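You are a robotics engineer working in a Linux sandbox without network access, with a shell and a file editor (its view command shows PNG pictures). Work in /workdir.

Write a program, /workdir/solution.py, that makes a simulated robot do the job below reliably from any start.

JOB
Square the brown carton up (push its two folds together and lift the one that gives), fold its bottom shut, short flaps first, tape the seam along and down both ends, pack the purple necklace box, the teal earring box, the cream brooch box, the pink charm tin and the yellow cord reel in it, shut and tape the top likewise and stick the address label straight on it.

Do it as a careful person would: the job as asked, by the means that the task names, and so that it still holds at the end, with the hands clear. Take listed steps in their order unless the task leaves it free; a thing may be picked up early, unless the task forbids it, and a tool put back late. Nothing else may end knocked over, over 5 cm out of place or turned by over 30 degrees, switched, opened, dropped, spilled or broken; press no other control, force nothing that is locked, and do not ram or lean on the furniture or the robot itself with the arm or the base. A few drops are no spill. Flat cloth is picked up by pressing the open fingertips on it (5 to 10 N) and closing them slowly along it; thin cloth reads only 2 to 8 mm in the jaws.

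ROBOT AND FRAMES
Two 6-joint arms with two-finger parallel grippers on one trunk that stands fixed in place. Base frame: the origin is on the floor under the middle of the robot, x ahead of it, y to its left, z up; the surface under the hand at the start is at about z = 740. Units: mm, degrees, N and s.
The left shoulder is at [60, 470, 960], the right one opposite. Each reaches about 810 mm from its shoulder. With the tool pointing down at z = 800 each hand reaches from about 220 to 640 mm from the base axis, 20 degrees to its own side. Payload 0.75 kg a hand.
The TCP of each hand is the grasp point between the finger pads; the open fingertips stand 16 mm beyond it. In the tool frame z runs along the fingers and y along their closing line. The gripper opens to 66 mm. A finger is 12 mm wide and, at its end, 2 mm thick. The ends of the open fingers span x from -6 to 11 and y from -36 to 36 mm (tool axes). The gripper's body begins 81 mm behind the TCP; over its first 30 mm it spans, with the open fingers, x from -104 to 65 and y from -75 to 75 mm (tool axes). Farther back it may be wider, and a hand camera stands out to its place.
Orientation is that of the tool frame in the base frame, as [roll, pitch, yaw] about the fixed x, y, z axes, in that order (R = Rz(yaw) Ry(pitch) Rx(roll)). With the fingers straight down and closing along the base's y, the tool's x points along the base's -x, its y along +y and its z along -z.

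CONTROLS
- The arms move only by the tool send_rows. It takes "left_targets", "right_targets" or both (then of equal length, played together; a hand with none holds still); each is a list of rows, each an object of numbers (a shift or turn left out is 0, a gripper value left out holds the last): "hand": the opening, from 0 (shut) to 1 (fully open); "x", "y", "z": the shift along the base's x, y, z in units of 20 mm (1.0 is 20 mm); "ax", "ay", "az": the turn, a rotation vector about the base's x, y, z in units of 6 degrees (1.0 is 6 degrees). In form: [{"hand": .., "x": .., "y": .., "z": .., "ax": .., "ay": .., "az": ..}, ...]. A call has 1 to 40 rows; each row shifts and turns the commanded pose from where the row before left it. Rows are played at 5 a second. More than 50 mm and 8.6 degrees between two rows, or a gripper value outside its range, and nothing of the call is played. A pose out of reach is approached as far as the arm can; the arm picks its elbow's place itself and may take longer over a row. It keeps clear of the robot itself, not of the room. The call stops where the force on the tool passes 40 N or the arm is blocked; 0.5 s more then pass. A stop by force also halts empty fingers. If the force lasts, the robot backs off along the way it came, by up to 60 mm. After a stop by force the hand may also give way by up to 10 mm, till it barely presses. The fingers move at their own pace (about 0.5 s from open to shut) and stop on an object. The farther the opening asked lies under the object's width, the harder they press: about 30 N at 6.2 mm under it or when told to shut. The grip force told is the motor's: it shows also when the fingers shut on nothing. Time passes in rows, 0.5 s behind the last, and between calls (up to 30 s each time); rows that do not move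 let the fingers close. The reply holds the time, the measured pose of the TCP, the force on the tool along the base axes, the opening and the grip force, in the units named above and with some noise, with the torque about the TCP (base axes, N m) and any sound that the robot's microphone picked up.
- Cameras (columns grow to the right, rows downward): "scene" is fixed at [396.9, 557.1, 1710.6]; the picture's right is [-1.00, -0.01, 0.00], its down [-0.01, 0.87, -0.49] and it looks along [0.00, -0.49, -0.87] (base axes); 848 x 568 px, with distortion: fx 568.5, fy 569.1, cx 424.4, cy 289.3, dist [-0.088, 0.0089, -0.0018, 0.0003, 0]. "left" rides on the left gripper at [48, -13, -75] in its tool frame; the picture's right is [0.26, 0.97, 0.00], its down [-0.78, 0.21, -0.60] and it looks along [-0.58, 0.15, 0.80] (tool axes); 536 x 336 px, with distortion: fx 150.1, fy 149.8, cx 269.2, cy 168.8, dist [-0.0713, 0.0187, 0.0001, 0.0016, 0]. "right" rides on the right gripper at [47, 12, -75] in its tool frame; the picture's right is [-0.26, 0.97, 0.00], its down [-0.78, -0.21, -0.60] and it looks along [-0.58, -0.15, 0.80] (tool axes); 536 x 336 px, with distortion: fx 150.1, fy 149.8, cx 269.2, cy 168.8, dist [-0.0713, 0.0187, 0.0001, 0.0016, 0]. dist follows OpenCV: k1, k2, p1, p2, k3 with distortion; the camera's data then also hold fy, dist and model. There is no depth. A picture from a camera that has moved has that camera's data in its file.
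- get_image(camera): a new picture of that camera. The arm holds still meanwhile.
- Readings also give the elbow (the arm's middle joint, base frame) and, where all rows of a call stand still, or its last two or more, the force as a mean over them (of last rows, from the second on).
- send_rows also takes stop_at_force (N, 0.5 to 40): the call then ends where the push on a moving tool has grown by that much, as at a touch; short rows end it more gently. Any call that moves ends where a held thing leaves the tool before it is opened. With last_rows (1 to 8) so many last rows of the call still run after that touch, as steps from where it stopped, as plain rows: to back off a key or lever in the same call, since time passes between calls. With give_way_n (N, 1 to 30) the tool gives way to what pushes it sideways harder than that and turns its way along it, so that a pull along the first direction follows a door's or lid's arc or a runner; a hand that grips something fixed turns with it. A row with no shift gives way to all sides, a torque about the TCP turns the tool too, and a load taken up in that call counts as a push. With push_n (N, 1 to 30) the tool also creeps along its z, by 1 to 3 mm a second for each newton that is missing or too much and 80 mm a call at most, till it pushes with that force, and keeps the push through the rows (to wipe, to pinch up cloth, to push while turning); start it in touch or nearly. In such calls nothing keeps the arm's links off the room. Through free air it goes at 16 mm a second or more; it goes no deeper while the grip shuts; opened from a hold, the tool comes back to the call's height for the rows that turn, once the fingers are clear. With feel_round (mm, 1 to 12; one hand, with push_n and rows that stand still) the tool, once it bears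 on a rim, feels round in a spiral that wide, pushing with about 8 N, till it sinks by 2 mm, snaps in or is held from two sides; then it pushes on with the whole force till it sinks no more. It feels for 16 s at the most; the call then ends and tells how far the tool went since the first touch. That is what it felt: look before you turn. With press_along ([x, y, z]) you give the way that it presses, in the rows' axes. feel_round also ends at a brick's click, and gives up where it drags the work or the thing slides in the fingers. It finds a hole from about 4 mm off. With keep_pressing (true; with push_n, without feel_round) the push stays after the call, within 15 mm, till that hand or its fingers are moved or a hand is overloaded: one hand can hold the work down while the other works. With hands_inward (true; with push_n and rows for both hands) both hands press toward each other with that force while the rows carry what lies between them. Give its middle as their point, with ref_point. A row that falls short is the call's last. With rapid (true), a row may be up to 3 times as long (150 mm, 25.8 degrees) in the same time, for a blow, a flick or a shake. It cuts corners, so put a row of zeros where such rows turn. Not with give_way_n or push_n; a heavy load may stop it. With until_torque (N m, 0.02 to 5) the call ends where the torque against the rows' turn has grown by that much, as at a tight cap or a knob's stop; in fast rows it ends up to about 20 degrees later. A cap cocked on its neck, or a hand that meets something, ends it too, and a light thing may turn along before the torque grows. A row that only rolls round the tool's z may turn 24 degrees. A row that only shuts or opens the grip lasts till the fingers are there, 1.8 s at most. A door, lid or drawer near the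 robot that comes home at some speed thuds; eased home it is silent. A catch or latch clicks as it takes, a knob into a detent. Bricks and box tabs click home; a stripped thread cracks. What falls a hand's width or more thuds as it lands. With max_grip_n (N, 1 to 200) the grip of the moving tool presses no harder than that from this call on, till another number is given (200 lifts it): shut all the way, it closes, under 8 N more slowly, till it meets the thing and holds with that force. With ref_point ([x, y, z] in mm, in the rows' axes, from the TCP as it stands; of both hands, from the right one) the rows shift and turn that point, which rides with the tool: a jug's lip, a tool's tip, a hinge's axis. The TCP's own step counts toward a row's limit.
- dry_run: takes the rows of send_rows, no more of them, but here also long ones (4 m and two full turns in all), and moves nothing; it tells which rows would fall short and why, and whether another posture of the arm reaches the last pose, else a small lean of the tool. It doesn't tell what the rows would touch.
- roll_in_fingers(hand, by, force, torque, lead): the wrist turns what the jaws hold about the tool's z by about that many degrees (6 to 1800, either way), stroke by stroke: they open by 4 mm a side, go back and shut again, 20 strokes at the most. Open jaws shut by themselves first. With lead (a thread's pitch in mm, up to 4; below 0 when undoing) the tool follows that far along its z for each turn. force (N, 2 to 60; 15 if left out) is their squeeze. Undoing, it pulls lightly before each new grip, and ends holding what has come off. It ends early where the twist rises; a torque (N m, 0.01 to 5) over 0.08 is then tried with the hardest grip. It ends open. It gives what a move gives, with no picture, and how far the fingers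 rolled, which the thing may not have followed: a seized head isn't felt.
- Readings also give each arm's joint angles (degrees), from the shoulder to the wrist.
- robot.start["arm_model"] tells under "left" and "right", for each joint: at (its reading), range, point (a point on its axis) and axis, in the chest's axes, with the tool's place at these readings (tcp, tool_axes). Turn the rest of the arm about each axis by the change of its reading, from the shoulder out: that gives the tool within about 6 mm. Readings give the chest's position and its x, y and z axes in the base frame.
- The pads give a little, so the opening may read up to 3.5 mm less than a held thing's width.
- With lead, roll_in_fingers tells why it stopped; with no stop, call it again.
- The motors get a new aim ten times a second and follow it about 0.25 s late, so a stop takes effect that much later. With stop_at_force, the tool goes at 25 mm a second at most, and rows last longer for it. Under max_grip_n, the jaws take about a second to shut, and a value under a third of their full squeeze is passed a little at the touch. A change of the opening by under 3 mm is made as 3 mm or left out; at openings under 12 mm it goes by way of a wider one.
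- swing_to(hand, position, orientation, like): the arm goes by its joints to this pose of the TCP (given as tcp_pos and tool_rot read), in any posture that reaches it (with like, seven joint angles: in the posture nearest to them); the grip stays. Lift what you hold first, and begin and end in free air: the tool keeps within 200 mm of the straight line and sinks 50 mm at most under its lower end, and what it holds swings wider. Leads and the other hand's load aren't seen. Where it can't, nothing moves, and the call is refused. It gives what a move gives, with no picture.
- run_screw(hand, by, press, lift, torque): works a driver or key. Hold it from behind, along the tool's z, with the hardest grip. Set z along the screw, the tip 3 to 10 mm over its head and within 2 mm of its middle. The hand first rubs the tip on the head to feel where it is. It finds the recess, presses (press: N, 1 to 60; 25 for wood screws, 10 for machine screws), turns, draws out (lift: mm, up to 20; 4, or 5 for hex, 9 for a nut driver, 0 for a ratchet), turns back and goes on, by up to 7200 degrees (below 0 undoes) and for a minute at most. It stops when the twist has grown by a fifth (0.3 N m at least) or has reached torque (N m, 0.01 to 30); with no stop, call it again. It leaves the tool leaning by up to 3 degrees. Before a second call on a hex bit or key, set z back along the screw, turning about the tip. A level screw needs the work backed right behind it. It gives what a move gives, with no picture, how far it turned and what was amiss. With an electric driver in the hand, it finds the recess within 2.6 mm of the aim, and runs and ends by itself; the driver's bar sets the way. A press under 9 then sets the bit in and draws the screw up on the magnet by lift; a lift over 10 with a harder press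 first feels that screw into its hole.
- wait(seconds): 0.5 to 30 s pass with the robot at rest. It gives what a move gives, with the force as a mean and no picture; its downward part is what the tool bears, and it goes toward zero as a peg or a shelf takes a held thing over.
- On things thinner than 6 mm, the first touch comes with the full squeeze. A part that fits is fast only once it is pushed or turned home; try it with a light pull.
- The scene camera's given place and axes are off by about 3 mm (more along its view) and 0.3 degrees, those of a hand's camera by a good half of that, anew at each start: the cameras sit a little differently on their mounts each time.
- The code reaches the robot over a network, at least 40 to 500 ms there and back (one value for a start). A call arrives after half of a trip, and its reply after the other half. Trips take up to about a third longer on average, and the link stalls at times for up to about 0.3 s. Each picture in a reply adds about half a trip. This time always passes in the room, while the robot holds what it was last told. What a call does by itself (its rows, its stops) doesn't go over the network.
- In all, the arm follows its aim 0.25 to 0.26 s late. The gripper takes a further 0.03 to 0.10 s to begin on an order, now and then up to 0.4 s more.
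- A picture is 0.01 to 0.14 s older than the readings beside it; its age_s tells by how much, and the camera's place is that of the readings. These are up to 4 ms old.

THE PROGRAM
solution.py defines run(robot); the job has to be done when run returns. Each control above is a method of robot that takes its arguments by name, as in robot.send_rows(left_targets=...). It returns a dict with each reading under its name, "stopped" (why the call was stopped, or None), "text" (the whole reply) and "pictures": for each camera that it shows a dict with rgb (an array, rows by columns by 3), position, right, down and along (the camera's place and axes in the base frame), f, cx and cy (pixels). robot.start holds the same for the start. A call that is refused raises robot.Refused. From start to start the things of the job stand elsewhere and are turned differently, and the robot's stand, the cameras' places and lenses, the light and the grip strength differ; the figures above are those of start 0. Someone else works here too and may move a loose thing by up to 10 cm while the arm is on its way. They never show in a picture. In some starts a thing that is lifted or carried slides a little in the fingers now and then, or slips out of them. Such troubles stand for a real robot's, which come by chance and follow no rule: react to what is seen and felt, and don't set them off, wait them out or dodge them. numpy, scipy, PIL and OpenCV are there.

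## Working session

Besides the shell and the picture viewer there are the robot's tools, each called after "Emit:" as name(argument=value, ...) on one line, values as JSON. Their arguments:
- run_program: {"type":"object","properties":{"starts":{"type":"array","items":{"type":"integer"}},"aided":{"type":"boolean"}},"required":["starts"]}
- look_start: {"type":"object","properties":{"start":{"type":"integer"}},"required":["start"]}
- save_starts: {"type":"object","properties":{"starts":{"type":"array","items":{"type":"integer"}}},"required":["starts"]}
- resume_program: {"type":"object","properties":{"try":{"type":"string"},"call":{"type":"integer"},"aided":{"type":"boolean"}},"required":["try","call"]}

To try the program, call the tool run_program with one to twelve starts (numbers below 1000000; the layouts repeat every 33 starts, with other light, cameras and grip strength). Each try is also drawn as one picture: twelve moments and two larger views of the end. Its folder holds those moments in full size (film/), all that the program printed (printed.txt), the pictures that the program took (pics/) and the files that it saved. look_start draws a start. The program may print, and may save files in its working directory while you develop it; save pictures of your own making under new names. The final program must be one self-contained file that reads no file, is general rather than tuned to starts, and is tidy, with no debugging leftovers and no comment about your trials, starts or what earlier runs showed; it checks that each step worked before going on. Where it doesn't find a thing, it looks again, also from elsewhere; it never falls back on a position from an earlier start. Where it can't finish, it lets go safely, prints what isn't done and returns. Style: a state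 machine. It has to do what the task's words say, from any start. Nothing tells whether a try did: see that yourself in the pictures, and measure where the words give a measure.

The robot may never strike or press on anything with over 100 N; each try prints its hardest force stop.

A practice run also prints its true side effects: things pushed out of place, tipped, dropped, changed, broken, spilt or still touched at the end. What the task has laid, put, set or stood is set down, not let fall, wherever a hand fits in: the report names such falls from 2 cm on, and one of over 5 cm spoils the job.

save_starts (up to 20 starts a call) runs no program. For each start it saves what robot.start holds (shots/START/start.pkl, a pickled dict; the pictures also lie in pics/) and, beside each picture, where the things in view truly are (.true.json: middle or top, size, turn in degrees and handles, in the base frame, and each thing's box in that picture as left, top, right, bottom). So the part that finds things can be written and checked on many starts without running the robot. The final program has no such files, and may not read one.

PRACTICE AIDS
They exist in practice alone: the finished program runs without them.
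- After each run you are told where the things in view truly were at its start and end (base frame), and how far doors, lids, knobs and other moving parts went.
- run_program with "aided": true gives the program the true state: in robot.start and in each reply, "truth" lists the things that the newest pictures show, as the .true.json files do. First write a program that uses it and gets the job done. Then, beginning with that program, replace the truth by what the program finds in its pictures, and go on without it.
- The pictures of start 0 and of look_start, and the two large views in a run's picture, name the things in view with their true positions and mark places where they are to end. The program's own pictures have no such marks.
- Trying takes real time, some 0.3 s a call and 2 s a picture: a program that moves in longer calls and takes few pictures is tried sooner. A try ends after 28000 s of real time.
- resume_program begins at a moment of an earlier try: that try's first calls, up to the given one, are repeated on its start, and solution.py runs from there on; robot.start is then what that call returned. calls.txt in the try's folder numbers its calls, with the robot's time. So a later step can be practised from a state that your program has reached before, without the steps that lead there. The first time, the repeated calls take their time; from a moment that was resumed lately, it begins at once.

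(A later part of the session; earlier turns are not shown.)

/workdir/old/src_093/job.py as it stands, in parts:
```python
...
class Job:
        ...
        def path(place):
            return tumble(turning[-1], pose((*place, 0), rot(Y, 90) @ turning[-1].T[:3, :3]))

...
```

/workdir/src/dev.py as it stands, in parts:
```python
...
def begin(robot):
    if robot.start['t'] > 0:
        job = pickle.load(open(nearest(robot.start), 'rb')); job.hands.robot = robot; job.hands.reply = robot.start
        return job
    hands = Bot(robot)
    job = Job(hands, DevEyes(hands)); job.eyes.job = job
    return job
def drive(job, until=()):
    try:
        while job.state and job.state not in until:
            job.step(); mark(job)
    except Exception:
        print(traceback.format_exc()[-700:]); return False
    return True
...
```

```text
truly, at the end (base frame, mm): brown carton middle [316.0, -118.0, 792.0], turned 146.0 degrees; address label middle [380.0, -32.0, 845.0], turned 56.0 degrees; brown carton front top flap middle [338.0, -86.0, 843.0], turned to 90.1 degrees (shut 90.0, open 0.0); brown carton left top flap middle [417.0, -95.0, 836.0], turned to 94.6 degrees (shut 90.0, open 0.0); brown carton back top flap middle [376.0, -19.0, 843.0], turned to 90.4 degrees (shut 90.0, open 0.0); brown carton right top flap middle [297.0, -10.0, 836.0], turned to 94.8 degrees (shut 90.0, open 0.0); red tape gun middle [475.0, -297.0, 769.0], turned 2.0 degrees; brown carton right wall middle [265.0, 10.0, 792.0], turned to 87.5 degrees (shut 90.0, open 0.0); brown carton back wall middle [398.0, 13.0, 792.0], turned to 92.5 degrees (shut 90.0, open 0.0); label feeder middle [388.0, -478.0, 777.0], turned -109.0 degrees
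truly, parts that move: brown carton back bottom flap turns from 90 (shut) to 0 (open) degrees: 0 at the start, -1.4 to 90.5 on the way, 90.3 at the end; brown carton back wall turns from 90 (shut) to 0 (open) degrees: 178 at the start, 45 to 178 on the way, 92.5 at the end; brown carton front bottom flap turns from 90 (shut) to 0 (open) degrees: 0 at the start, -0.5 to 90.5 on the way, 90 at the end; brown carton left bottom flap turns from 90 (shut) to 0 (open) degrees: 0 at the start, 0 to 160.4 on the way, 89.7 at the end; brown carton left wall turns from 90 (shut) to 0 (open) degrees: 2 at the start, 2 to 135 on the way, 87.5 at the end; brown carton back top flap turns from 90 (shut) to 0 (open) degrees: 0 at the start, -114.7 to 90.5 on the way, 90.4 at the end; brown carton front top flap turns from 90 (shut) to 0 (open) degrees: 0 at the start, -116.7 to 90.4 on the way, 90.1 at the end; brown carton left top flap turns from 90 (shut) to 0 (open) degrees: 0 at the start, 0 to 158.4 on the way, 94.6 at the end
The carton is packed, taped and labelled.

start 158: the program ran to its end; ended at 1637 s after 786 calls; force stops 0; side effects: none; picture: runs/155_start158/film.png
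truly, at the start (base frame, mm): brown carton middle [436.0, 6.0, 742.0], turned -117.0 degrees; purple necklace box middle [537.0, 235.0, 765.0], turned 165.0 degrees; brown carton inside top [396.0, 26.0, 818.0], turned -117.0 degrees; teal earring box middle [606.0, 322.0, 767.0], turned 164.0 degrees; cream brooch box middle [514.0, 342.0, 766.0], turned 165.0 degrees; pink charm tin middle [627.0, 419.0, 768.0], turned 167.0 degrees; yellow cord reel middle [536.0, 440.0, 769.0], turned 167.0 degrees; address label middle [411.0, -505.0, 815.0], turned -100.0 degrees; brown carton back bottom flap middle [288.0, -86.0, 751.0], turned to 0.0 degrees (shut 90.0, open 0.0); brown carton back wall middle [367.0, -127.0, 751.0], turned to 178.0 degrees (shut 90.0, open 0.0); brown carton front bottom flap middle [357.0, 47.0, 742.0], turned to 0.0 degrees (shut 90.0, open 0.0); brown carton left bottom flap middle [377.0, 76.0, 748.0], turned to 0.0 degrees (shut 90.0, open 0.0); brown carton left wall middle [452.0, 37.0, 748.0], turned to 2.0 degrees (shut 90.0, open 0.0); brown carton back top flap middle [446.0, -168.0, 751.0], turned to 0.0 degrees (shut 90.0, open 0.0); brown carton front top flap middle [515.0, -35.0, 742.0], turned to 0.0 degrees (shut 90.0, open 0.0); brown carton left top flap middle [527.0, -2.0, 748.0], turned to 0.0 degrees (shut 90.0, open 0.0)
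truly, at the end (base frame, mm): brown carton middle [317.0, -121.0, 792.0], turned 146.0 degrees; address label middle [382.0, -34.0, 845.0], turned 56.0 degrees; brown carton front top flap middle [339.0, -89.0, 843.0], turned to 90.2 degrees (shut 90.0, open 0.0); brown carton left top flap middle [418.0, -99.0, 836.0], turned to 95.0 degrees (shut 90.0, open 0.0); brown carton back top flap middle [378.0, -22.0, 843.0], turned to 90.4 degrees (shut 90.0, open 0.0); brown carton right top flap middle [298.0, -13.0, 835.0], turned to 95.5 degrees (shut 90.0, open 0.0); brown carton left wall middle [451.0, -119.0, 792.0], turned to 87.5 degrees (shut 90.0, open 0.0); red tape gun middle [475.0, -305.0, 769.0], turned -2.0 degrees; brown carton right wall middle [266.0, 8.0, 792.0], turned to 87.5 degrees (shut 90.0, open 0.0); brown carton back wall middle [399.0, 9.0, 792.0], turned to 92.5 degrees (shut 90.0, open 0.0); label feeder middle [436.0, -509.0, 777.0], turned -100.0 degrees
truly, parts that move: brown carton back bottom flap turns from 90 (shut) to 0 (open) degrees: 0 at the start, -1.5 to 90.5 on the way, 90.2 at the end; brown carton back wall turns from 90 (shut) to 0 (open) degrees: 178 at the start, 45 to 178 on the way, 92.5 at the end; brown carton front bottom flap turns from 90 (shut) to 0 (open) degrees: 0 at the start, 0 to 90.4 on the way, 90 at the end; brown carton left bottom flap turns from 90 (shut) to 0 (open) degrees: 0 at the start, -0.7 to 159.5 on the way, 89.7 at the end; brown carton left wall turns from 90 (shut) to 0 (open) degrees: 2 at the start, 2 to 135 on the way, 87.5 at the end; brown carton back top flap turns from 90 (shut) to 0 (open) degrees: 0 at the start, -116.8 to 90.5 on the way, 90.4 at the end; brown carton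 front top flap turns from 90 (shut) to 0 (open) degrees: 0 at the start, -115.1 to 90.4 on the way, 90.2 at the end; brown carton left top flap turns from 90 (shut) to 0 (open) degrees: 0 at the start, 0 to 159 on the way, 95 at the end
The carton is packed, taped and labelled.

start 159: the program ran to its end; ended at 1758 s after 932 calls; force stops 0; side effects: none; picture: runs/155_start159/film.png
truly, at the start (base frame, mm): brown carton middle [437.0, -24.0, 742.0], turned -77.0 degrees; purple necklace box middle [358.0, 336.0, 765.0], turned 54.0 degrees; brown carton inside top [393.0, -34.0, 818.0], turned -77.0 degrees; teal earring box middle [415.0, 241.0, 767.0], turned 54.0 degrees; cream brooch box middle [467.0, 319.0, 766.0], turned 54.0 degrees; pink charm tin middle [499.0, 186.0, 768.0], turned 57.0 degrees; yellow cord reel middle [550.0, 264.0, 769.0], turned 57.0 degrees; address label middle [410.0, -547.0, 815.0], turned -84.0 degrees; grey project board middle [446.0, 278.0, 745.0], turned 57.0 degrees; brown carton left bottom flap middle [346.0, -9.0, 748.0], turned to 0.0 degrees (shut 90.0, open 0.0); brown carton front bottom flap middle [350.0, -44.0, 742.0], turned to 0.0 degrees (shut 90.0, open 0.0); brown carton left wall middle [429.0, 11.0, 748.0], turned to 2.0 degrees (shut 90.0, open 0.0); brown carton back bottom flap middle [384.0, -190.0, 751.0], turned to 0.0 degrees (shut 90.0, open 0.0); brown carton left top flap middle [511.0, 30.0, 748.0], turned to 0.0 degrees (shut 90.0, open 0.0); brown carton back wall middle [470.0, -170.0, 751.0], turned to 178.0 degrees (shut 90.0, open 0.0); brown carton front top flap middle [523.0, -4.0, 742.0], turned to 0.0 degrees (shut 90.0, open 0.0)
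truly, at the end (base frame, mm): brown carton middle [322.0, -118.0, 792.0], turned 146.0 degrees; address label middle [384.0, -31.0, 845.0], turned 56.0 degrees; brown carton front top flap middle [343.0, -86.0, 843.0], turned to 90.0 degrees (shut 90.0, open 0.0); brown carton left top flap middle [422.0, -94.0, 836.0], turned to 94.4 degrees (shut 90.0, open 0.0); brown carton back top flap middle [381.0, -18.0, 843.0], turned to 90.4 degrees (shut 90.0, open 0.0); brown carton right top flap middle [301.0, -10.0, 837.0], turned to 93.7 degrees (shut 90.0, open 0.0); grey project board middle [446.0, 278.0, 745.0], turned 57.0 degrees; brown carton right wall middle [269.0, 10.0, 792.0], turned to 87.5 degrees (shut 90.0, open 0.0); brown carton back wall middle [402.0, 14.0, 792.0], turned to 92.5 degrees (shut 90.0, open 0.0); red tape gun middle [499.0, -355.0, 769.0], turned 0.0 degrees
truly, parts that move: brown carton left bottom flap turns from 90 (shut) to 0 (open) degrees: 0 at the start, -2.1 to 160.2 on the way, 89.7 at the end; brown carton front bottom flap turns from 90 (shut) to 0 (open) degrees: 0 at the start, -1.4 to 90.4 on the way, 90 at the end; brown carton left wall turns from 90 (shut) to 0 (open) degrees: 2 at the start, 2 to 135 on the way, 87.5 at the end; brown carton back bottom flap turns from 90 (shut) to 0 (open) degrees: 0 at the start, 0 to 90.5 on the way, 90.2 at the end; brown carton left top flap turns from 90 (shut) to 0 (open) degrees: 0 at the start, 0 to 158.2 on the way, 94.4 at the end; brown carton back wall turns from 90 (shut) to 0 (open) degrees: 178 at the start, 45 to 178 on the way, 92.5 at the end; brown carton front top flap turns from 90 (shut) to 0 (open) degrees: 0 at the start, -112.4 to 90.2 on the way,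 90 at the end; brown carton back top flap turns from 90 (shut) to 0 (open) degrees: 0 at the start, -116.7 to 90.4 on the way, 90.4 at the end
fetch_gun: stopped in row 6 (right hand): the held thing left the tool; the commanded pose is now the measured one
take_goods: stopped in row 6 (left hand): the held thing left the tool; the commanded pose is now the measured one
stow_goods: the charm tin has slipped out
The carton is packed, taped and labelled.

start 160: the program ran to its end; ended at 1686 s after 775 calls; force stops 0; side effects: none; picture: runs/155_start160/film.png
truly, at the start (base frame, mm): brown carton middle [480.0, 40.0, 742.0], turned -90.0 degrees; purple necklace box middle [503.0, 232.0, 765.0], turned -179.0 degrees; brown carton inside top [435.0, 40.0, 818.0], turned -90.0 degrees; teal earring box middle [544.0, 336.0, 767.0], turned -179.0 degrees; cream brooch box middle [450.0, 329.0, 766.0], turned -179.0 degrees; pink charm tin middle [537.0, 435.0, 768.0], turned -176.0 degrees; yellow cord reel middle [443.0, 429.0, 769.0], turned -176.0 degrees; address label middle [475.0, -485.0, 815.0], turned -66.0 degrees; grey project board middle [496.0, 337.0, 745.0], turned -176.0 degrees; brown carton back bottom flap middle [391.0, -110.0, 751.0], turned to 0.0 degrees (shut 90.0, open 0.0); brown carton front bottom flap middle [391.0, 40.0, 742.0], turned to 0.0 degrees (shut 90.0, open 0.0); brown carton left bottom flap middle [395.0, 75.0, 748.0], turned to 0.0 degrees (shut 90.0, open 0.0); brown carton back wall middle [480.0, -110.0, 751.0], turned to 178.0 degrees (shut 90.0, open 0.0); brown carton left wall middle [480.0, 75.0, 748.0], turned to 2.0 degrees (shut 90.0, open 0.0); brown carton left top flap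 middle [565.0, 75.0, 748.0], turned to 0.0 degrees (shut 90.0, open 0.0); brown carton back top flap middle [569.0, -110.0, 751.0], turned to 0.0 degrees (shut 90.0, open 0.0)
truly, at the end (base frame, mm): brown carton middle [318.0, -119.0, 792.0], turned 145.0 degrees; address label middle [382.0, -32.0, 845.0], turned 55.0 degrees; brown carton front top flap middle [340.0, -87.0, 843.0], turned to 90.1 degrees (shut 90.0, open 0.0); brown carton left top flap middle [419.0, -97.0, 836.0], turned to 94.0 degrees (shut 90.0, open 0.0); brown carton back top flap middle [379.0, -20.0, 843.0], turned to 90.4 degrees (shut 90.0, open 0.0); brown carton right top flap middle [300.0, -10.0, 836.0], turned to 94.5 degrees (shut 90.0, open 0.0); brown carton left wall middle [451.0, -118.0, 792.0], turned to 87.5 degrees (shut 90.0, open 0.0); brown carton right wall middle [268.0, 10.0, 792.0], turned to 87.5 degrees (shut 90.0, open 0.0); brown carton back wall middle [401.0, 11.0, 792.0], turned to 92.5 degrees (shut 90.0, open 0.0); red tape gun middle [516.0, -280.0, 769.0], turned 5.0 degrees; grey project board middle [496.0, 337.0, 745.0], turned -176.0 degrees; brown carton back bottom flap middle [379.0, -20.0, 742.0], turned to 90.0 degrees (shut 90.0, open 0.0); label feeder middle [499.0, -475.0, 777.0], turned -66.0 degrees
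truly, parts that move: brown carton back bottom flap turns from 90 (shut) to 0 (open) degrees: 0 at the start, -0.4 to 90.5 on the way, 90 at the end; brown carton front bottom flap turns from 90 (shut) to 0 (open) degrees: 0 at the start, -0.6 to 90.4 on the way, 90 at the end; brown carton left bottom flap turns from 90 (shut) to 0 (open) degrees: 0 at the start, -0.9 to 159.6 on the way, 89.7 at the end; brown carton back wall turns from 90 (shut) to 0 (open) degrees: 178 at the start, 45 to 178 on the way, 92.5 at the end; brown carton left wall turns from 90 (shut) to 0 (open) degrees: 2 at the start, 2 to 135 on the way, 87.5 at the end; brown carton left top flap turns from 90 (shut) to 0 (open) degrees: 0 at the start, 0 to 157.4 on the way, 94 at the end; brown carton back top flap turns from 90 (shut) to 0 (open) degrees: 0 at the start, -114.6 to 90.4 on the way, 90.4 at the end; brown carton front top flap turns from 90 (shut) to 0 (open) degrees: 0 at the start, -112.4 to 90.4 on the way, 90.1 at the end
The carton is packed, taped and labelled.
```

```bash
cd /workdir; cmp solution.py old/solution_155.py && echo same; cd exp; cat ends.py; python3 ends.py 155_
```

```text
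same
"""tops and end walls from the pictures of built-file runs: ends.py RUN"""
from vt import *
class V(View):
    def __init__(s,f):
        p=json.load(open(f[:-4]+'.json')); s.rgb=cv2.imread(f)[...,::-1].astype(np.float32)
        s.f,s.c,s.dist=vec(p['f'],p['fy']),vec(p['cx'],p['cy'])-0.5,np.array(p['dist'],float)
        u,_,vt=np.linalg.svd(np.column_stack([p['right'],p['down'],p['along']])); s.T=pose(p['position'],u@vt); s.free=np.ones(s.rgb.shape[:2],np.uint8); s.name=os.path.basename(f)[:5]
ims=[]
for d in sorted(sum((glob.glob(f'/workdir/runs/{r}*') for r in sys.argv[1:]),[])):
    if 'Not done' in open(d+'/printed.txt').read(): continue
    fs=sorted(glob.glob(d+'/pics/*.png'),key=lambda f:int(os.path.basename(f).split('_')[0])); vs=[V(f) for f in fs[-31:]]
    c=Carton(standing(WORK+(3,9),SEAM-2,TOP),90); S=seam_frame(c)
    def cut(v,W,P,axis):
        uv=v.project(P); e=v.T[:3,3]-W[:3,3]; im=v.sample(v.rgb,uv); brown=((im[...,0]>1.25*im[...,2])|(im.min(-1)>150))&v.sees(uv)
        return brown.mean()**3*(unit(e)@W[:3,axis])*v.f[0]/np.linalg.norm(e),v.name,im
    P=apply(S,np.dstack([*np.meshgrid(np.arange(-140,140,1.25),np.arange(100,-100,-1.25)),np.zeros((160,224))]))
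    out=[max((cut(v,S,P,2) for v in vs[-3:]),key=lambda a:a[0])]
    for wall in SHORT:
        W=c.wall(wall); P=apply(W,np.dstack([*np.meshgrid(np.arange(-112,112,1.),np.arange(80,-80,-1.)),np.full((160,224),2.)])[...,[0,2,1]])
        out.append(max((cut(v,W,P,1) for v in vs),key=lambda a:a[0]))
    for q,n,im in out:
        im=np.ascontiguousarray(im*120/im.mean()); cv2.putText(im,f'{d.split("start")[1]} {n}',(2,10),0,0.35,(255,255,255)); ims.append(im)
sheet(ims,6,1.1)
```

View /workdir/runs/155_start155/film.png

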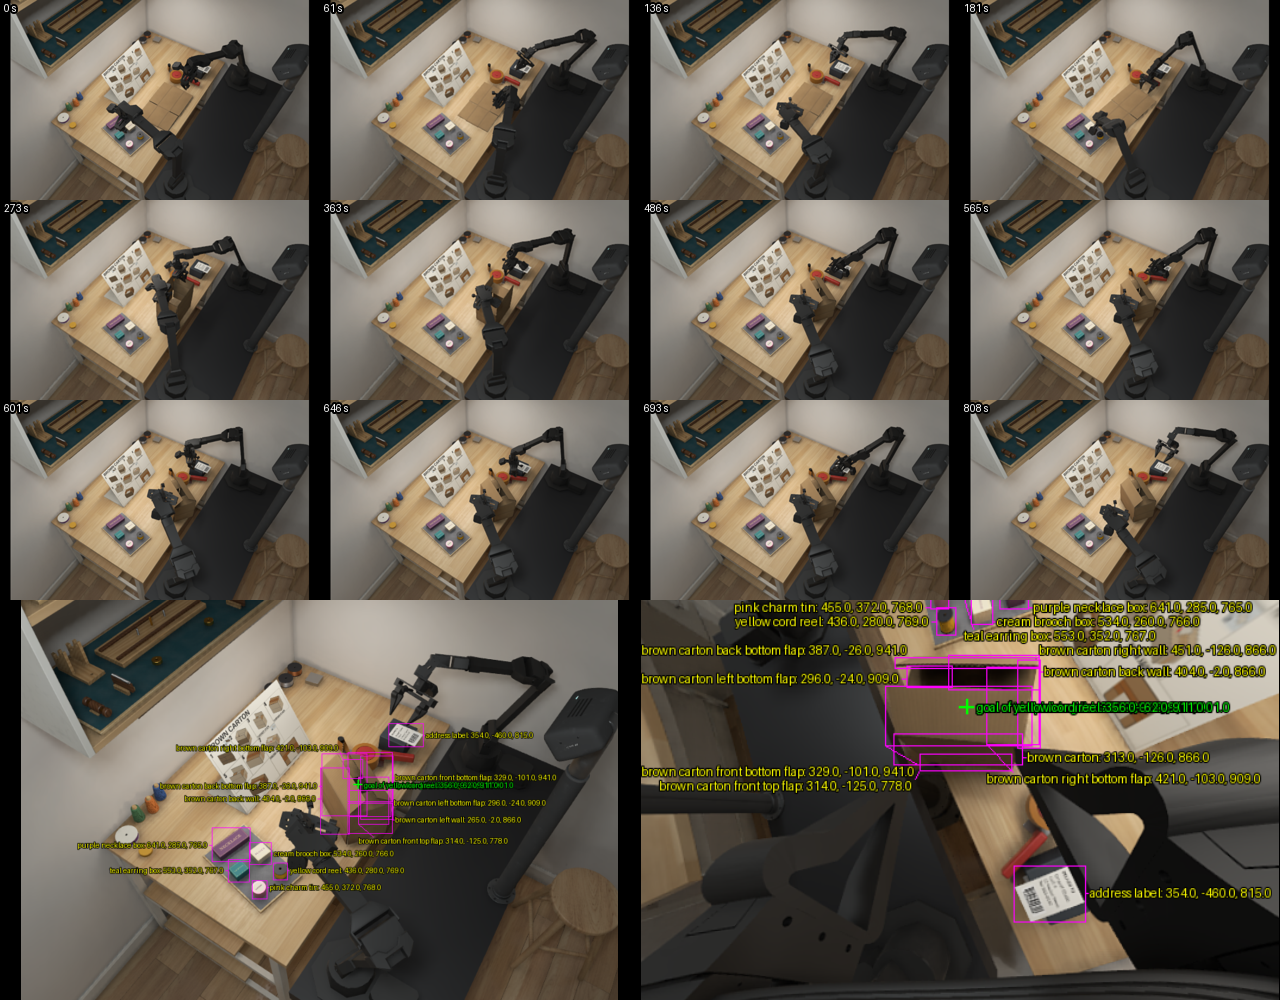

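View /workdir/v/m.png

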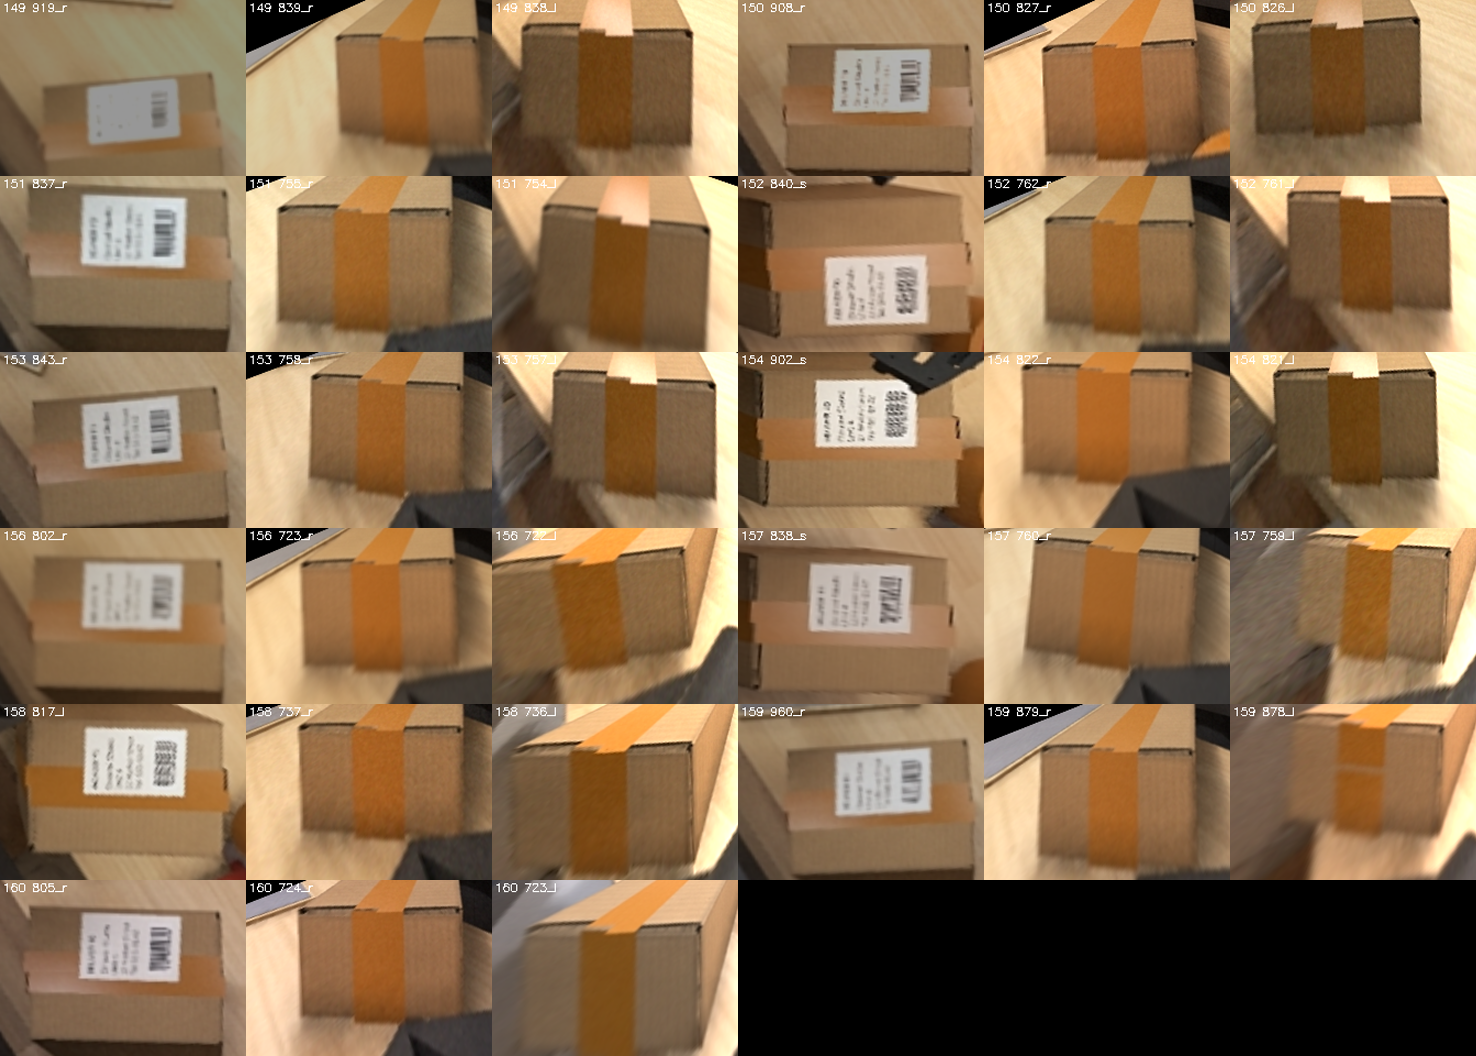

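```bash
cd /workdir; sed -n '/def gun_place/,/def holds/p;/def return_gun/,/def inspect_tape/p' src/job.py; sed -n 195,352p runs/155_start155/calls.txt | cut -c1-60 | awk '{printf "%s | ", $0} NR%4==0 {print ""}'
```

```text
    def gun_place(self, home):
        """The place nearest to the gun's own where it is clear of the carton, and the hand can lean back over it."""
        places = [shifted(home, (x, y, 0)) @ pose(R=rot(Z, -turn * heading(home[:3, 0]))) for x in range(-60, 130, 10) for y in range(-120, 70, 10)
                  for turn in (0, 1)]
        places.sort(key=lambda T: sum(gap(T, home)))

        def rate(T):
            space = self.room.space(self.things["gun"].boxes(T), ("gun",))
            return space - 100 if space < 20 else min(self.room_at_gun(T @ GUN_GRIP), 7) - sum(gap(T, home)) / 20

        return best(places, rate, 5.4)[0]

    def room_at_gun(self, grip):
        return min(self.rate({"right": [shifted(grip, Z * up)]}, ("gun", "table"), OPEN) + up for up in (0, 160))

    def sight_gun(self):
        def hover(gun):
            poses = [shifted(gun.T @ by_handle(-38, 40, turn), Z * 130) for turn in (0, -20, 20, -45, 45, -90, 90)]
            return best(poses, lambda T: self.rate({"right": [T]}), 0)[0]

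        return self.sight("right", "gun", hover)

    def take_gun(self, gun, grip):
        """The right hand shuts round the gun's handle, just above the plate that the gun lies on."""
        hands, arm = self.hands, self.arm["right"]
        hands.travel(right=shifted(grip, Z * 70), jaws={"right": OPEN})
        self.still_there("right", gun)
        self.homes.setdefault("gun", gun.T @ self.astray)
        hands.free(right=shifted(grip, Z * 12), step=12, within=4)
        hands.touch(-Z, 21, right=shifted(grip, Z * 6))
        hands.move(right=shifted(arm.at, Z * max(1.5, grip[2, 3] + 4 - arm.at[2, 3])), step=4)
        self.seize(20, "right")
        self.note("gun", arm.jaws, arm.at[2, 3] - grip[2, 3])

    def leave_gun(self, T):
        """Lets go of the gun, and sees how far it lies from its own place."""
        hands, arm, gun = self.hands, self.arm["right"], self.things["gun"]
        gun.T, arm.load, arm.weight = T, None, 0.0
        hands.grip(right=OPEN)
        hands.move(right=shifted(arm.goal, Z * 130))
        if self.eyes.thing("gun", "scene", "right"):
            self.astray = inv(gun.T) @ self.homes.pop("gun")
        self.note("astray", *gap(self.astray, np.eye(4)))

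    def fetch_gun(self):
        """The right hand takes the tape gun by its handle, close to the roll."""
        hands, arm, gun = self.hands, self.arm["right"], self.sight_gun()
        grip = self.choose([gun.T @ by_handle(-38, 40, turn, aside) for turn in (0, 6, -6) for aside in (0, 5, -5, 10, -10)], self.room_at_gun, 7)
        if self.room_at_gun(grip) < 1 and self.tries[self.stage] < 4:
            return "shift_gun"
        self.take_gun(gun, grip)
        arm.load, arm.hold = gun, inv(arm.at) @ grip @ inv(GUN_GRIP)
        hands.move(right=shifted(arm.goal, Z * 40), step=8, rest=0)
        arm.weight = 4.0
        hands.move(right=shifted(arm.goal, Z * 120), step=12)
        if not self.eyes.held("right"):
            raise Trouble("the gun does not sit right in the hand")
        return "hold_flaps"

    def shift_gun(self):
        """Drags the gun, with the hand upright, to where it can be picked up or, after the taping, back to its own place."""
        gun = self.sight_gun()
        home = self.homes.get("gun", gun.T @ self.astray)
        goal = home if TOP in self.taped else self.gun_place(home)
        grip = self.choose([by_handle(-54, lean, turn) for turn in (0, 180) for lean in (10, 0, 20, -10)],
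                           lambda grip: min(self.room_at_gun(T @ grip) for T in (gun.T, goal)), 7)
        self.take_gun(gun, gun.T @ grip)
        self.hands.move(right=shifted(goal @ inv(gun.T) @ self.arm["right"].goal, Z * 3), step=6, turn=3)
        self.leave_gun(goal)
        return "check"

    def holds(self, beside):
    def return_gun(self):
        """Lays the gun down at its own place, or as near to it as there is room."""
        hands, arm = self.hands, self.arm["right"]
        goal = self.gun_place(self.homes["gun"])
        down = goal @ GUN_GRIP
        hands.travel(left=PARK["left"], right=shifted(down, Z * 80), step=25)
        self.eyes.held("right")
        hands.free(right=shifted(down, Z * 30), step=12, within=4)
        arm.weight = 2.0
        hands.touch(-Z, 24, right=shifted(down, Z * 9))
        hands.move(right=shifted(arm.at, Z * 1.5), step=4)
        self.leave_gun(goal)
        return "inspect_tape" if self.laid else "check"

    def inspect_tape(self):
195 491.6 s wait | 196 492.1 s get_image | 197 492.8 s get_image | 198 495.4 s send_rows | 
199 496.8 s send_rows | 200 498.2 s send_rows | 201 499.6 s send_rows | 202 501.1 s send_rows | 
203 502.5 s send_rows | 204 504.3 s send_rows | 205 506.6 s send_rows | 206 508.6 s send_rows | 
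207 511.8 s send_rows | 208 513.6 s send_rows | 209 515.4 s send_rows | 210 517.2 s send_rows | 
211 519.5 s send_rows | 212 521.7 s send_rows | 213 524.0 s send_rows | 214 526.2 s send_rows | 
215 527.7 s wait | 216 528.1 s get_image | 217 529.0 s get_image | 218 529.8 s get_image | 
219 537.4 s send_rows | 220 543.8 s send_rows | 221 545.2 s send_rows | 222 546.6 s send_rows | 
223 548.1 s wait | 224 548.6 s get_image | 225 549.4 s get_image | 226 550.2 s get_image | 
227 557.1 s send_rows | 228 562.9 s send_rows | 229 564.4 s wait | 230 564.9 s get_image | 
231 565.7 s get_image | 232 567.7 s send_rows | 233 569.2 s wait | 234 569.7 s get_image | 
235 570.4 s get_image | 236 572.3 s send_rows | 237 573.8 s wait | 238 574.4 s get_image | 
239 575.1 s get_image | 240 581.9 s send_rows | 241 583.4 s wait | 242 583.9 s get_image | 
243 584.7 s get_image | 244 586.7 s send_rows | 245 588.5 s send_rows | 246 590.4 s send_rows | 
247 592.5 s send_rows | 248 594.8 s send_rows | 249 597.0 s send_rows | 250 599.2 s send_rows | 
251 600.7 s wait | 252 601.1 s get_image | 253 601.9 s get_image | 254 602.7 s get_image | 
255 610.4 s send_rows | 256 611.8 s send_rows | 257 613.2 s send_rows | 258 614.7 s wait | 
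259 615.2 s get_image | 260 616.0 s get_image | 261 616.7 s get_image | 262 623.7 s send_rows | 
263 629.5 s send_rows | 264 631.0 s wait | 265 631.5 s get_image | 266 632.3 s get_image | 
267 634.2 s send_rows | 268 635.7 s wait | 269 636.2 s get_image | 270 637.0 s get_image | 
271 643.8 s send_rows | 272 645.4 s wait | 273 645.8 s get_image | 274 646.6 s get_image | 
275 648.7 s send_rows | 276 650.6 s send_rows | 277 652.5 s send_rows | 278 654.7 s send_rows | 
279 656.9 s send_rows | 280 659.0 s send_rows | 281 661.3 s send_rows | 282 662.8 s wait | 
283 663.3 s get_image | 284 664.0 s get_image | 285 664.8 s get_image | 286 671.9 s send_rows | 
287 673.2 s send_rows | 288 674.6 s send_rows | 289 676.2 s wait | 290 676.7 s get_image | 
291 677.4 s get_image | 292 678.2 s get_image | 293 685.2 s send_rows | 294 691.0 s send_rows | 
295 692.5 s wait | 296 693.0 s get_image | 297 693.8 s get_image | 298 698.0 s send_rows | 
299 699.4 s wait | 300 699.9 s get_image | 301 700.7 s get_image | 302 702.8 s send_rows | 
303 704.7 s send_rows | 304 706.4 s send_rows | 305 708.7 s send_rows | 306 710.9 s send_rows | 
307 713.1 s send_rows | 308 714.9 s send_rows | 309 717.2 s send_rows | 310 719.4 s send_rows | 
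311 721.2 s send_rows | 312 723.5 s send_rows | 313 725.7 s send_rows | 314 727.6 s send_rows | 
315 729.8 s send_rows | 316 732.0 s send_rows | 317 733.8 s send_rows | 318 736.0 s send_rows | 
319 738.2 s send_rows | 320 740.1 s send_rows | 321 741.9 s send_rows | 322 743.7 s send_rows | 
323 745.5 s send_rows | 324 747.3 s send_rows | 325 749.1 s send_rows | 326 750.9 s send_rows | 
327 752.7 s send_rows | 328 754.7 s send_rows | 329 756.5 s send_rows | 330 758.4 s send_rows | 
331 760.2 s send_rows | 332 762.0 s send_rows | 333 763.8 s send_rows | 334 765.6 s send_rows | 
335 767.5 s send_rows | 336 769.2 s send_rows | 337 771.1 s send_rows | 338 772.9 s send_rows | 
339 774.7 s send_rows | 340 776.5 s send_rows | 341 778.3 s send_rows | 342 780.2 s send_rows | 
343 782.0 s send_rows | 344 783.9 s send_rows | 345 785.7 s send_rows | 346 787.5 s send_rows | 
347 789.4 s send_rows | 348 792.2 s send_rows | 349 798.4 s send_rows | 350 804.5 s send_rows | 
351 805.9 s send_rows | 352 807.3 s send_rows | 
```

```bash
cd /workdir; ls runs/155_start155/pics | grep png | awk -F_ '$1>200' | tr '\n' ' '; cat mont.py | head -20
```

```text
214_scene.png 215_left.png 216_right.png 220_scene.png 221_right.png 224_scene.png 225_right.png 245_scene.png 246_left.png 247_right.png 253_scene.png 254_left.png 255_right.png 259_scene.png 260_right.png 263_scene.png 264_right.png 267_scene.png 268_right.png 271_scene.png 272_right.png 281_scene.png 282_left.png 283_right.png 288_scene.png 289_left.png 290_right.png 294_scene.png 295_right.png 298_scene.png 299_right.png 302_scene.png 303_right.png 312_scene.png 313_left.png 314_right.png 319_scene.png 320_left.png 321_right.png 325_scene.png 326_right.png 329_scene.png 330_right.png #!/usr/bin/env python3
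"""mont.py out cols scale file[:x0,y0,x1,y1] ..."""
import sys, cv2, numpy as np, os
out, cols, sc = sys.argv[1], int(sys.argv[2]), float(sys.argv[3])
ims=[]
for f in sys.argv[4:]:
    crop=None
    if ':' in f: f,c=f.split(':'); crop=list(map(int,c.split(',')))
    im=cv2.imread(f)
    if im is None: print('missing',f); continue
    if crop: im=im[crop[1]:crop[3],crop[0]:crop[2]]
    im=cv2.resize(im,None,fx=sc,fy=sc,interpolation=cv2.INTER_CUBIC if sc>=1 else cv2.INTER_AREA)
    cv2.putText(im,os.path.basename(f)[:-4],(4,14),0,0.5,(0,255,255),1)
    ims.append(im)
h=max(i.shape[0] for i in ims); w=max(i.shape[1] for i in ims)
rows=(len(ims)+cols-1)//cols
W=np.zeros((rows*h,cols*w,3),np.uint8)
for k,im in enumerate(ims): W[(k//cols)*h:(k//cols)*h+im.shape[0],(k%cols)*w:(k%cols)*w+im.shape[1]]=im
cv2.imwrite('/workdir/v/'+out+'.png',W)
```

```bash
cd /workdir; P=runs/155_start155/pics; python3 mont.py m 3 1.25 $(for n in 225 255 260 264 268 272 283 303 330; do echo $P/${n}_right.png:70,0,470,260; done)
```

```text
(no output)
```

View /workdir/v/m.png

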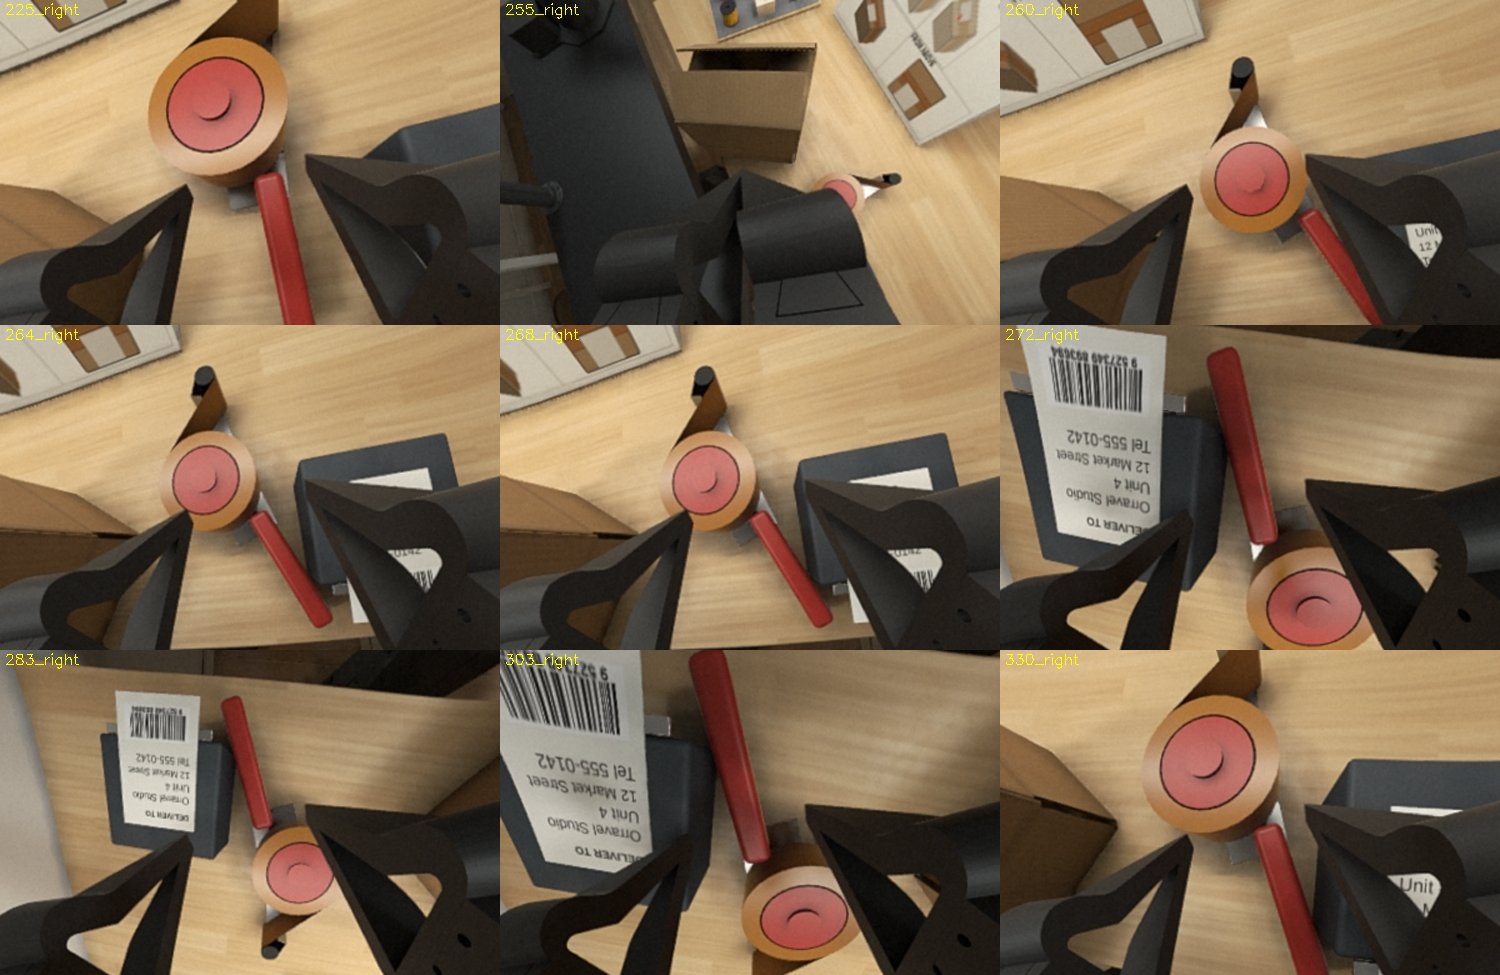

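```bash
cd /workdir; grep -n "ROLLER\|\"gun\"\|\"feeder\"" -A1 src/bodies.py | cut -c1-220; sed -n '/def fingers/,/^class\|^def [a-eg-z]/p' src/bodies.py; grep -n "^TIP\|^OPEN" src/*.py; sed -n '/def drag/,/def fold_long/p' src/job.py; sed -n '/def thing/,/def held/p' src/eyes.py
cat > solution.py <<'E'
import sys; sys.path[:0]=['/workdir/src','/workdir/exp']
from dev import *
def run(robot):
    out=sys.stdout; sys.stdout=open('log.txt','w',buffering=1)
    j=begin(robot); drive(j,('fetch_gun',))
    sys.stdout=out; print(j.state, j.hands.n)
E
```

```text
90:ROLLER, ROLLER_RADIUS = vec(141.5, -50, 0), 11.5
91-SHAPES = {
--
98:    "gun": [block((-152, -23), (-27.5, -6.5), (-14, 14)), block((-17, 90), (-44.5, 62.5), (-24, 24), drum=True),
99-            block((129.8, 153.2), (-62.2, -38.8), (-27, 26), drum=True), block((-1.5, 74.5), (-29, 47), (24, 24.6), drum=True),
--
101:    "feeder": [block((-33, 85), (-60, 60), (-75, -1))],
102-    "label": [Box(np.eye(4), (114, 76, 0.2))],
def fingers(opening):
    return np.vstack([(FINGER + [0, opening / 2, 0]) * [1, s, 1] for s in (1, -1)])


def finger_boxes(opening):
    return [block((x0, x1), sorted((s * opening / 2, s * (opening / 2 + thick))), z)
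            for s in (1, -1) for x0, x1, thick, z in ((-27, 23, 25, (-72, -20)), (-17, 17, 14, (-20, 0)), (-9, 12, 7, (0, 16)))]
src/bodies.py:10:OPEN = 66.0
src/bodies.py:11:TIP = vec(0, 0, 16)
src/job.py:17:OPENING = ((15, 14, 23, 0), (25, 9, 23, 0), (35, 5, 26, 1), (45, 2, 30, 2), (60, 0, 37, 4), (80, 0, 44, 7),
    def drag(self):
        """Takes the open carton by a flap that stands upright, and drags it to where it is worked on next."""
        hands, carton = self.hands, self.carton
        end, goal = upper(carton), self.station()

        def way(choice):
            _, wall, lean = choice
            F = carton.flap(end, wall)
            crease = np.cross(Z, level(F[:3, 1]))
            grip = pose(apply(F, Z * (FLAP - 15)), aim(leaning(crease, lean), x=-crease))
            poses = [blend(shifted(carton.T, Z), shifted(goal, Z), s) @ inv(carton.T) @ grip for s in np.linspace(0, 1, 10)]
            return [shifted(grip, Z * 50), grip] + poses + [shifted(poses[-1], Z * 45)]

        walls = sorted((wall for wall in WALLS if abs(carton.flaps[end, wall]) < 25), key=lambda wall: carton.wall(wall)[0, 3])
        if not walls:
            raise Trouble("the carton has no flap to be taken by")
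        choice = self.choose([(side, wall, lean) for wall in walls for side in ("right", "left") for lean in (0, -10, -20, 10, 20)],
                             lambda choice: self.rate({choice[0]: way(choice)}, ("carton",) + GOODS, 40), 10)
        side, poses = choice[0], way(choice)
        self.approach({side: poses[0]}, 40)
        hands.free(**{side: poses[1]}, step=10)
        self.seize(CARD, side)
        self.guesses += [carton.copy(blend(carton.T, goal, s)) for s in (0.33, 0.67)]
        self.expect(goal)
        hands.move(**{side: poses[2:-1]}, step=10, turn=4)
        hands.grip(**{side: 40})
        hands.move(**{side: poses[-1]})
        return "check"

    def fold_long(self):
    def thing(self, name, *cameras):
        """Looks for a thing round about where it was, and with both hands' cameras also everywhere else. Tells whether it is found."""
        views = self.look(*cameras)
        return self.find(name, views, self.around(name, 130), 0.035) or set(cameras) > set(SIDE) and self.find(name, views, least=0.05)

    def nearest(self, views, guesses, reach):
        """The one of some guesses at the carton that fits the pictures best when it is slid by up to reach."""
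        others = self.others("carton")
        starts = [(guess.copy(shifted(guess.T, (x, y, 0))), (25, 25, 12)) for guess in guesses
                  for x, y in itertools.product(range(-reach, reach + 1, 40), repeat=2) if math.hypot(x, y) <= reach + 10]
        fits = [(fit(views, lambda x: stance(start, x).boxes(), spread, others, 18), start) for start, spread in starts + [(guesses[0], (6, 6, 3))]]
        seen, start = max(fits, key=lambda pair: pair[0].score)
        return stance(start, seen.x)

    def carton(self, views, guesses, folded=None):
        """The carton as some pictures show it, None if they don't; told which flaps have been folded, it measures the upper ones."""
        others, top, found = self.others("carton"), 0.12, None
        for reach in (0, 120):
            carton, spread = self.nearest(views, guesses, reach), (5, 5, 2, 10)
            if folded is not None and carton.stands():
                carton, spread = read_flaps(views, carton, others, folded), spread + (6, 6, 6, 6)
            seen = fit(views, lambda x: stance(carton, x).boxes(), spread, others, 12, 0 if carton.stands() else 1)
            if seen.share > top * (1.15 if found else 1):
                top, found = seen.share, stance(carton, seen.x)
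            if top > (0.22 if carton.stands() else 0.19) and gap(found.T, guesses[0].T)[0] < 14:
                break
        self.note("carton", found, top, reach)
        return found

    def held(self, side):
```

Emit:
run_program(starts=[155], aided=true)

```text
start 155: the program ran to its end; ended at 519 s after 214 calls; force stops 0; side effects: none; picture: runs/156_start155/film.png
truly, at the start (base frame, mm): brown carton middle [430.0, 40.0, 742.0], turned -90.0 degrees; purple necklace box middle [641.0, 285.0, 765.0], turned -105.0 degrees; brown carton inside top [385.0, 40.0, 818.0], turned -90.0 degrees; teal earring box middle [553.0, 352.0, 767.0], turned -105.0 degrees; cream brooch box middle [534.0, 260.0, 766.0], turned -104.0 degrees; pink charm tin middle [455.0, 372.0, 768.0], turned -102.0 degrees; yellow cord reel middle [436.0, 280.0, 769.0], turned -102.0 degrees; address label middle [354.0, -460.0, 815.0], turned -90.0 degrees; brown carton back bottom flap middle [341.0, -110.0, 751.0], turned to 0.0 degrees (shut 90.0, open 0.0); grey project board middle [538.0, 306.0, 745.0], turned -102.0 degrees; brown carton front bottom flap middle [341.0, 40.0, 742.0], turned to 0.0 degrees (shut 90.0, open 0.0); brown carton left bottom flap middle [345.0, 75.0, 748.0], turned to 0.0 degrees (shut 90.0, open 0.0); brown carton back wall middle [430.0, -110.0, 751.0], turned to 178.0 degrees (shut 90.0, open 0.0); brown carton left wall middle [430.0, 75.0, 748.0], turned to 2.0 degrees (shut 90.0, open 0.0); brown carton back top flap middle [519.0, -110.0, 751.0], turned to 0.0 degrees (shut 90.0, open 0.0); brown carton front top flap middle [519.0, 40.0, 742.0], turned to 0.0 degrees (shut 90.0, open 0.0)
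truly, at the end (base frame, mm): brown carton middle [312.0, -124.0, 866.0], turned -34.0 degrees; purple necklace box middle [641.0, 285.0, 765.0], turned -105.0 degrees; brown carton inside top [355.0, -60.0, 911.0], turned -34.0 degrees; teal earring box middle [553.0, 352.0, 767.0], turned -105.0 degrees; cream brooch box middle [534.0, 260.0, 766.0], turned -104.0 degrees; pink charm tin middle [455.0, 372.0, 768.0], turned -102.0 degrees; yellow cord reel middle [436.0, 280.0, 769.0], turned -102.0 degrees; address label middle [354.0, -460.0, 815.0], turned -90.0 degrees; brown carton front bottom flap middle [328.0, -100.0, 941.0], turned to 50.8 degrees (shut 90.0, open 0.0); brown carton back bottom flap middle [387.0, -25.0, 941.0], turned to 50.7 degrees (shut 90.0, open 0.0); brown carton left bottom flap middle [295.0, -22.0, 909.0], turned to 95.6 degrees (shut 90.0, open 0.0); brown carton left wall middle [265.0, 0.0, 866.0], turned to 87.4 degrees (shut 90.0, open 0.0); brown carton right bottom flap middle [420.0, -102.0, 909.0], turned to 96.1 degrees (shut 90.0, open 0.0); brown carton back wall middle [403.0, 0.0, 866.0], turned to 92.6 degrees (shut 90.0, open 0.0); brown carton right wall middle [450.0, -125.0, 866.0], turned to 87.4 degrees (shut 90.0, open 0.0); brown carton left top flap middle [265.0, 0.0, 782.0], turned to -0.0 degrees (shut 90.0, open 0.0)
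truly, parts that move: brown carton back bottom flap turns from 90 (shut) to 0 (open) degrees: 0 at the start, -1.7 to 90.5 on the way, 50.7 at the end; brown carton front bottom flap turns from 90 (shut) to 0 (open) degrees: 0 at the start, -1.3 to 90.5 on the way, 50.8 at the end; brown carton left bottom flap turns from 90 (shut) to 0 (open) degrees: 0 at the start, -0.8 to 159.6 on the way, 95.6 at the end; brown carton back wall turns from 90 (shut) to 0 (open) degrees: 178 at the start, 45 to 178 on the way, 92.6 at the end; brown carton left wall turns from 90 (shut) to 0 (open) degrees: 2 at the start, 2 to 135 on the way, 87.4 at the end; brown carton back top flap turns from 90 (shut) to 0 (open) degrees: 0 at the start, 0 to 3.7 on the way, 0.8 at the end; brown carton front top flap turns from 90 (shut) to 0 (open) degrees: 0 at the start, 0 to 3.4 on the way, 2.1 at the end; brown carton left top flap turns from 90 (shut) to 0 (open) degrees: 0 at the start, 0 to 0 on the way, -0 at the end
fetch_gun 214
```

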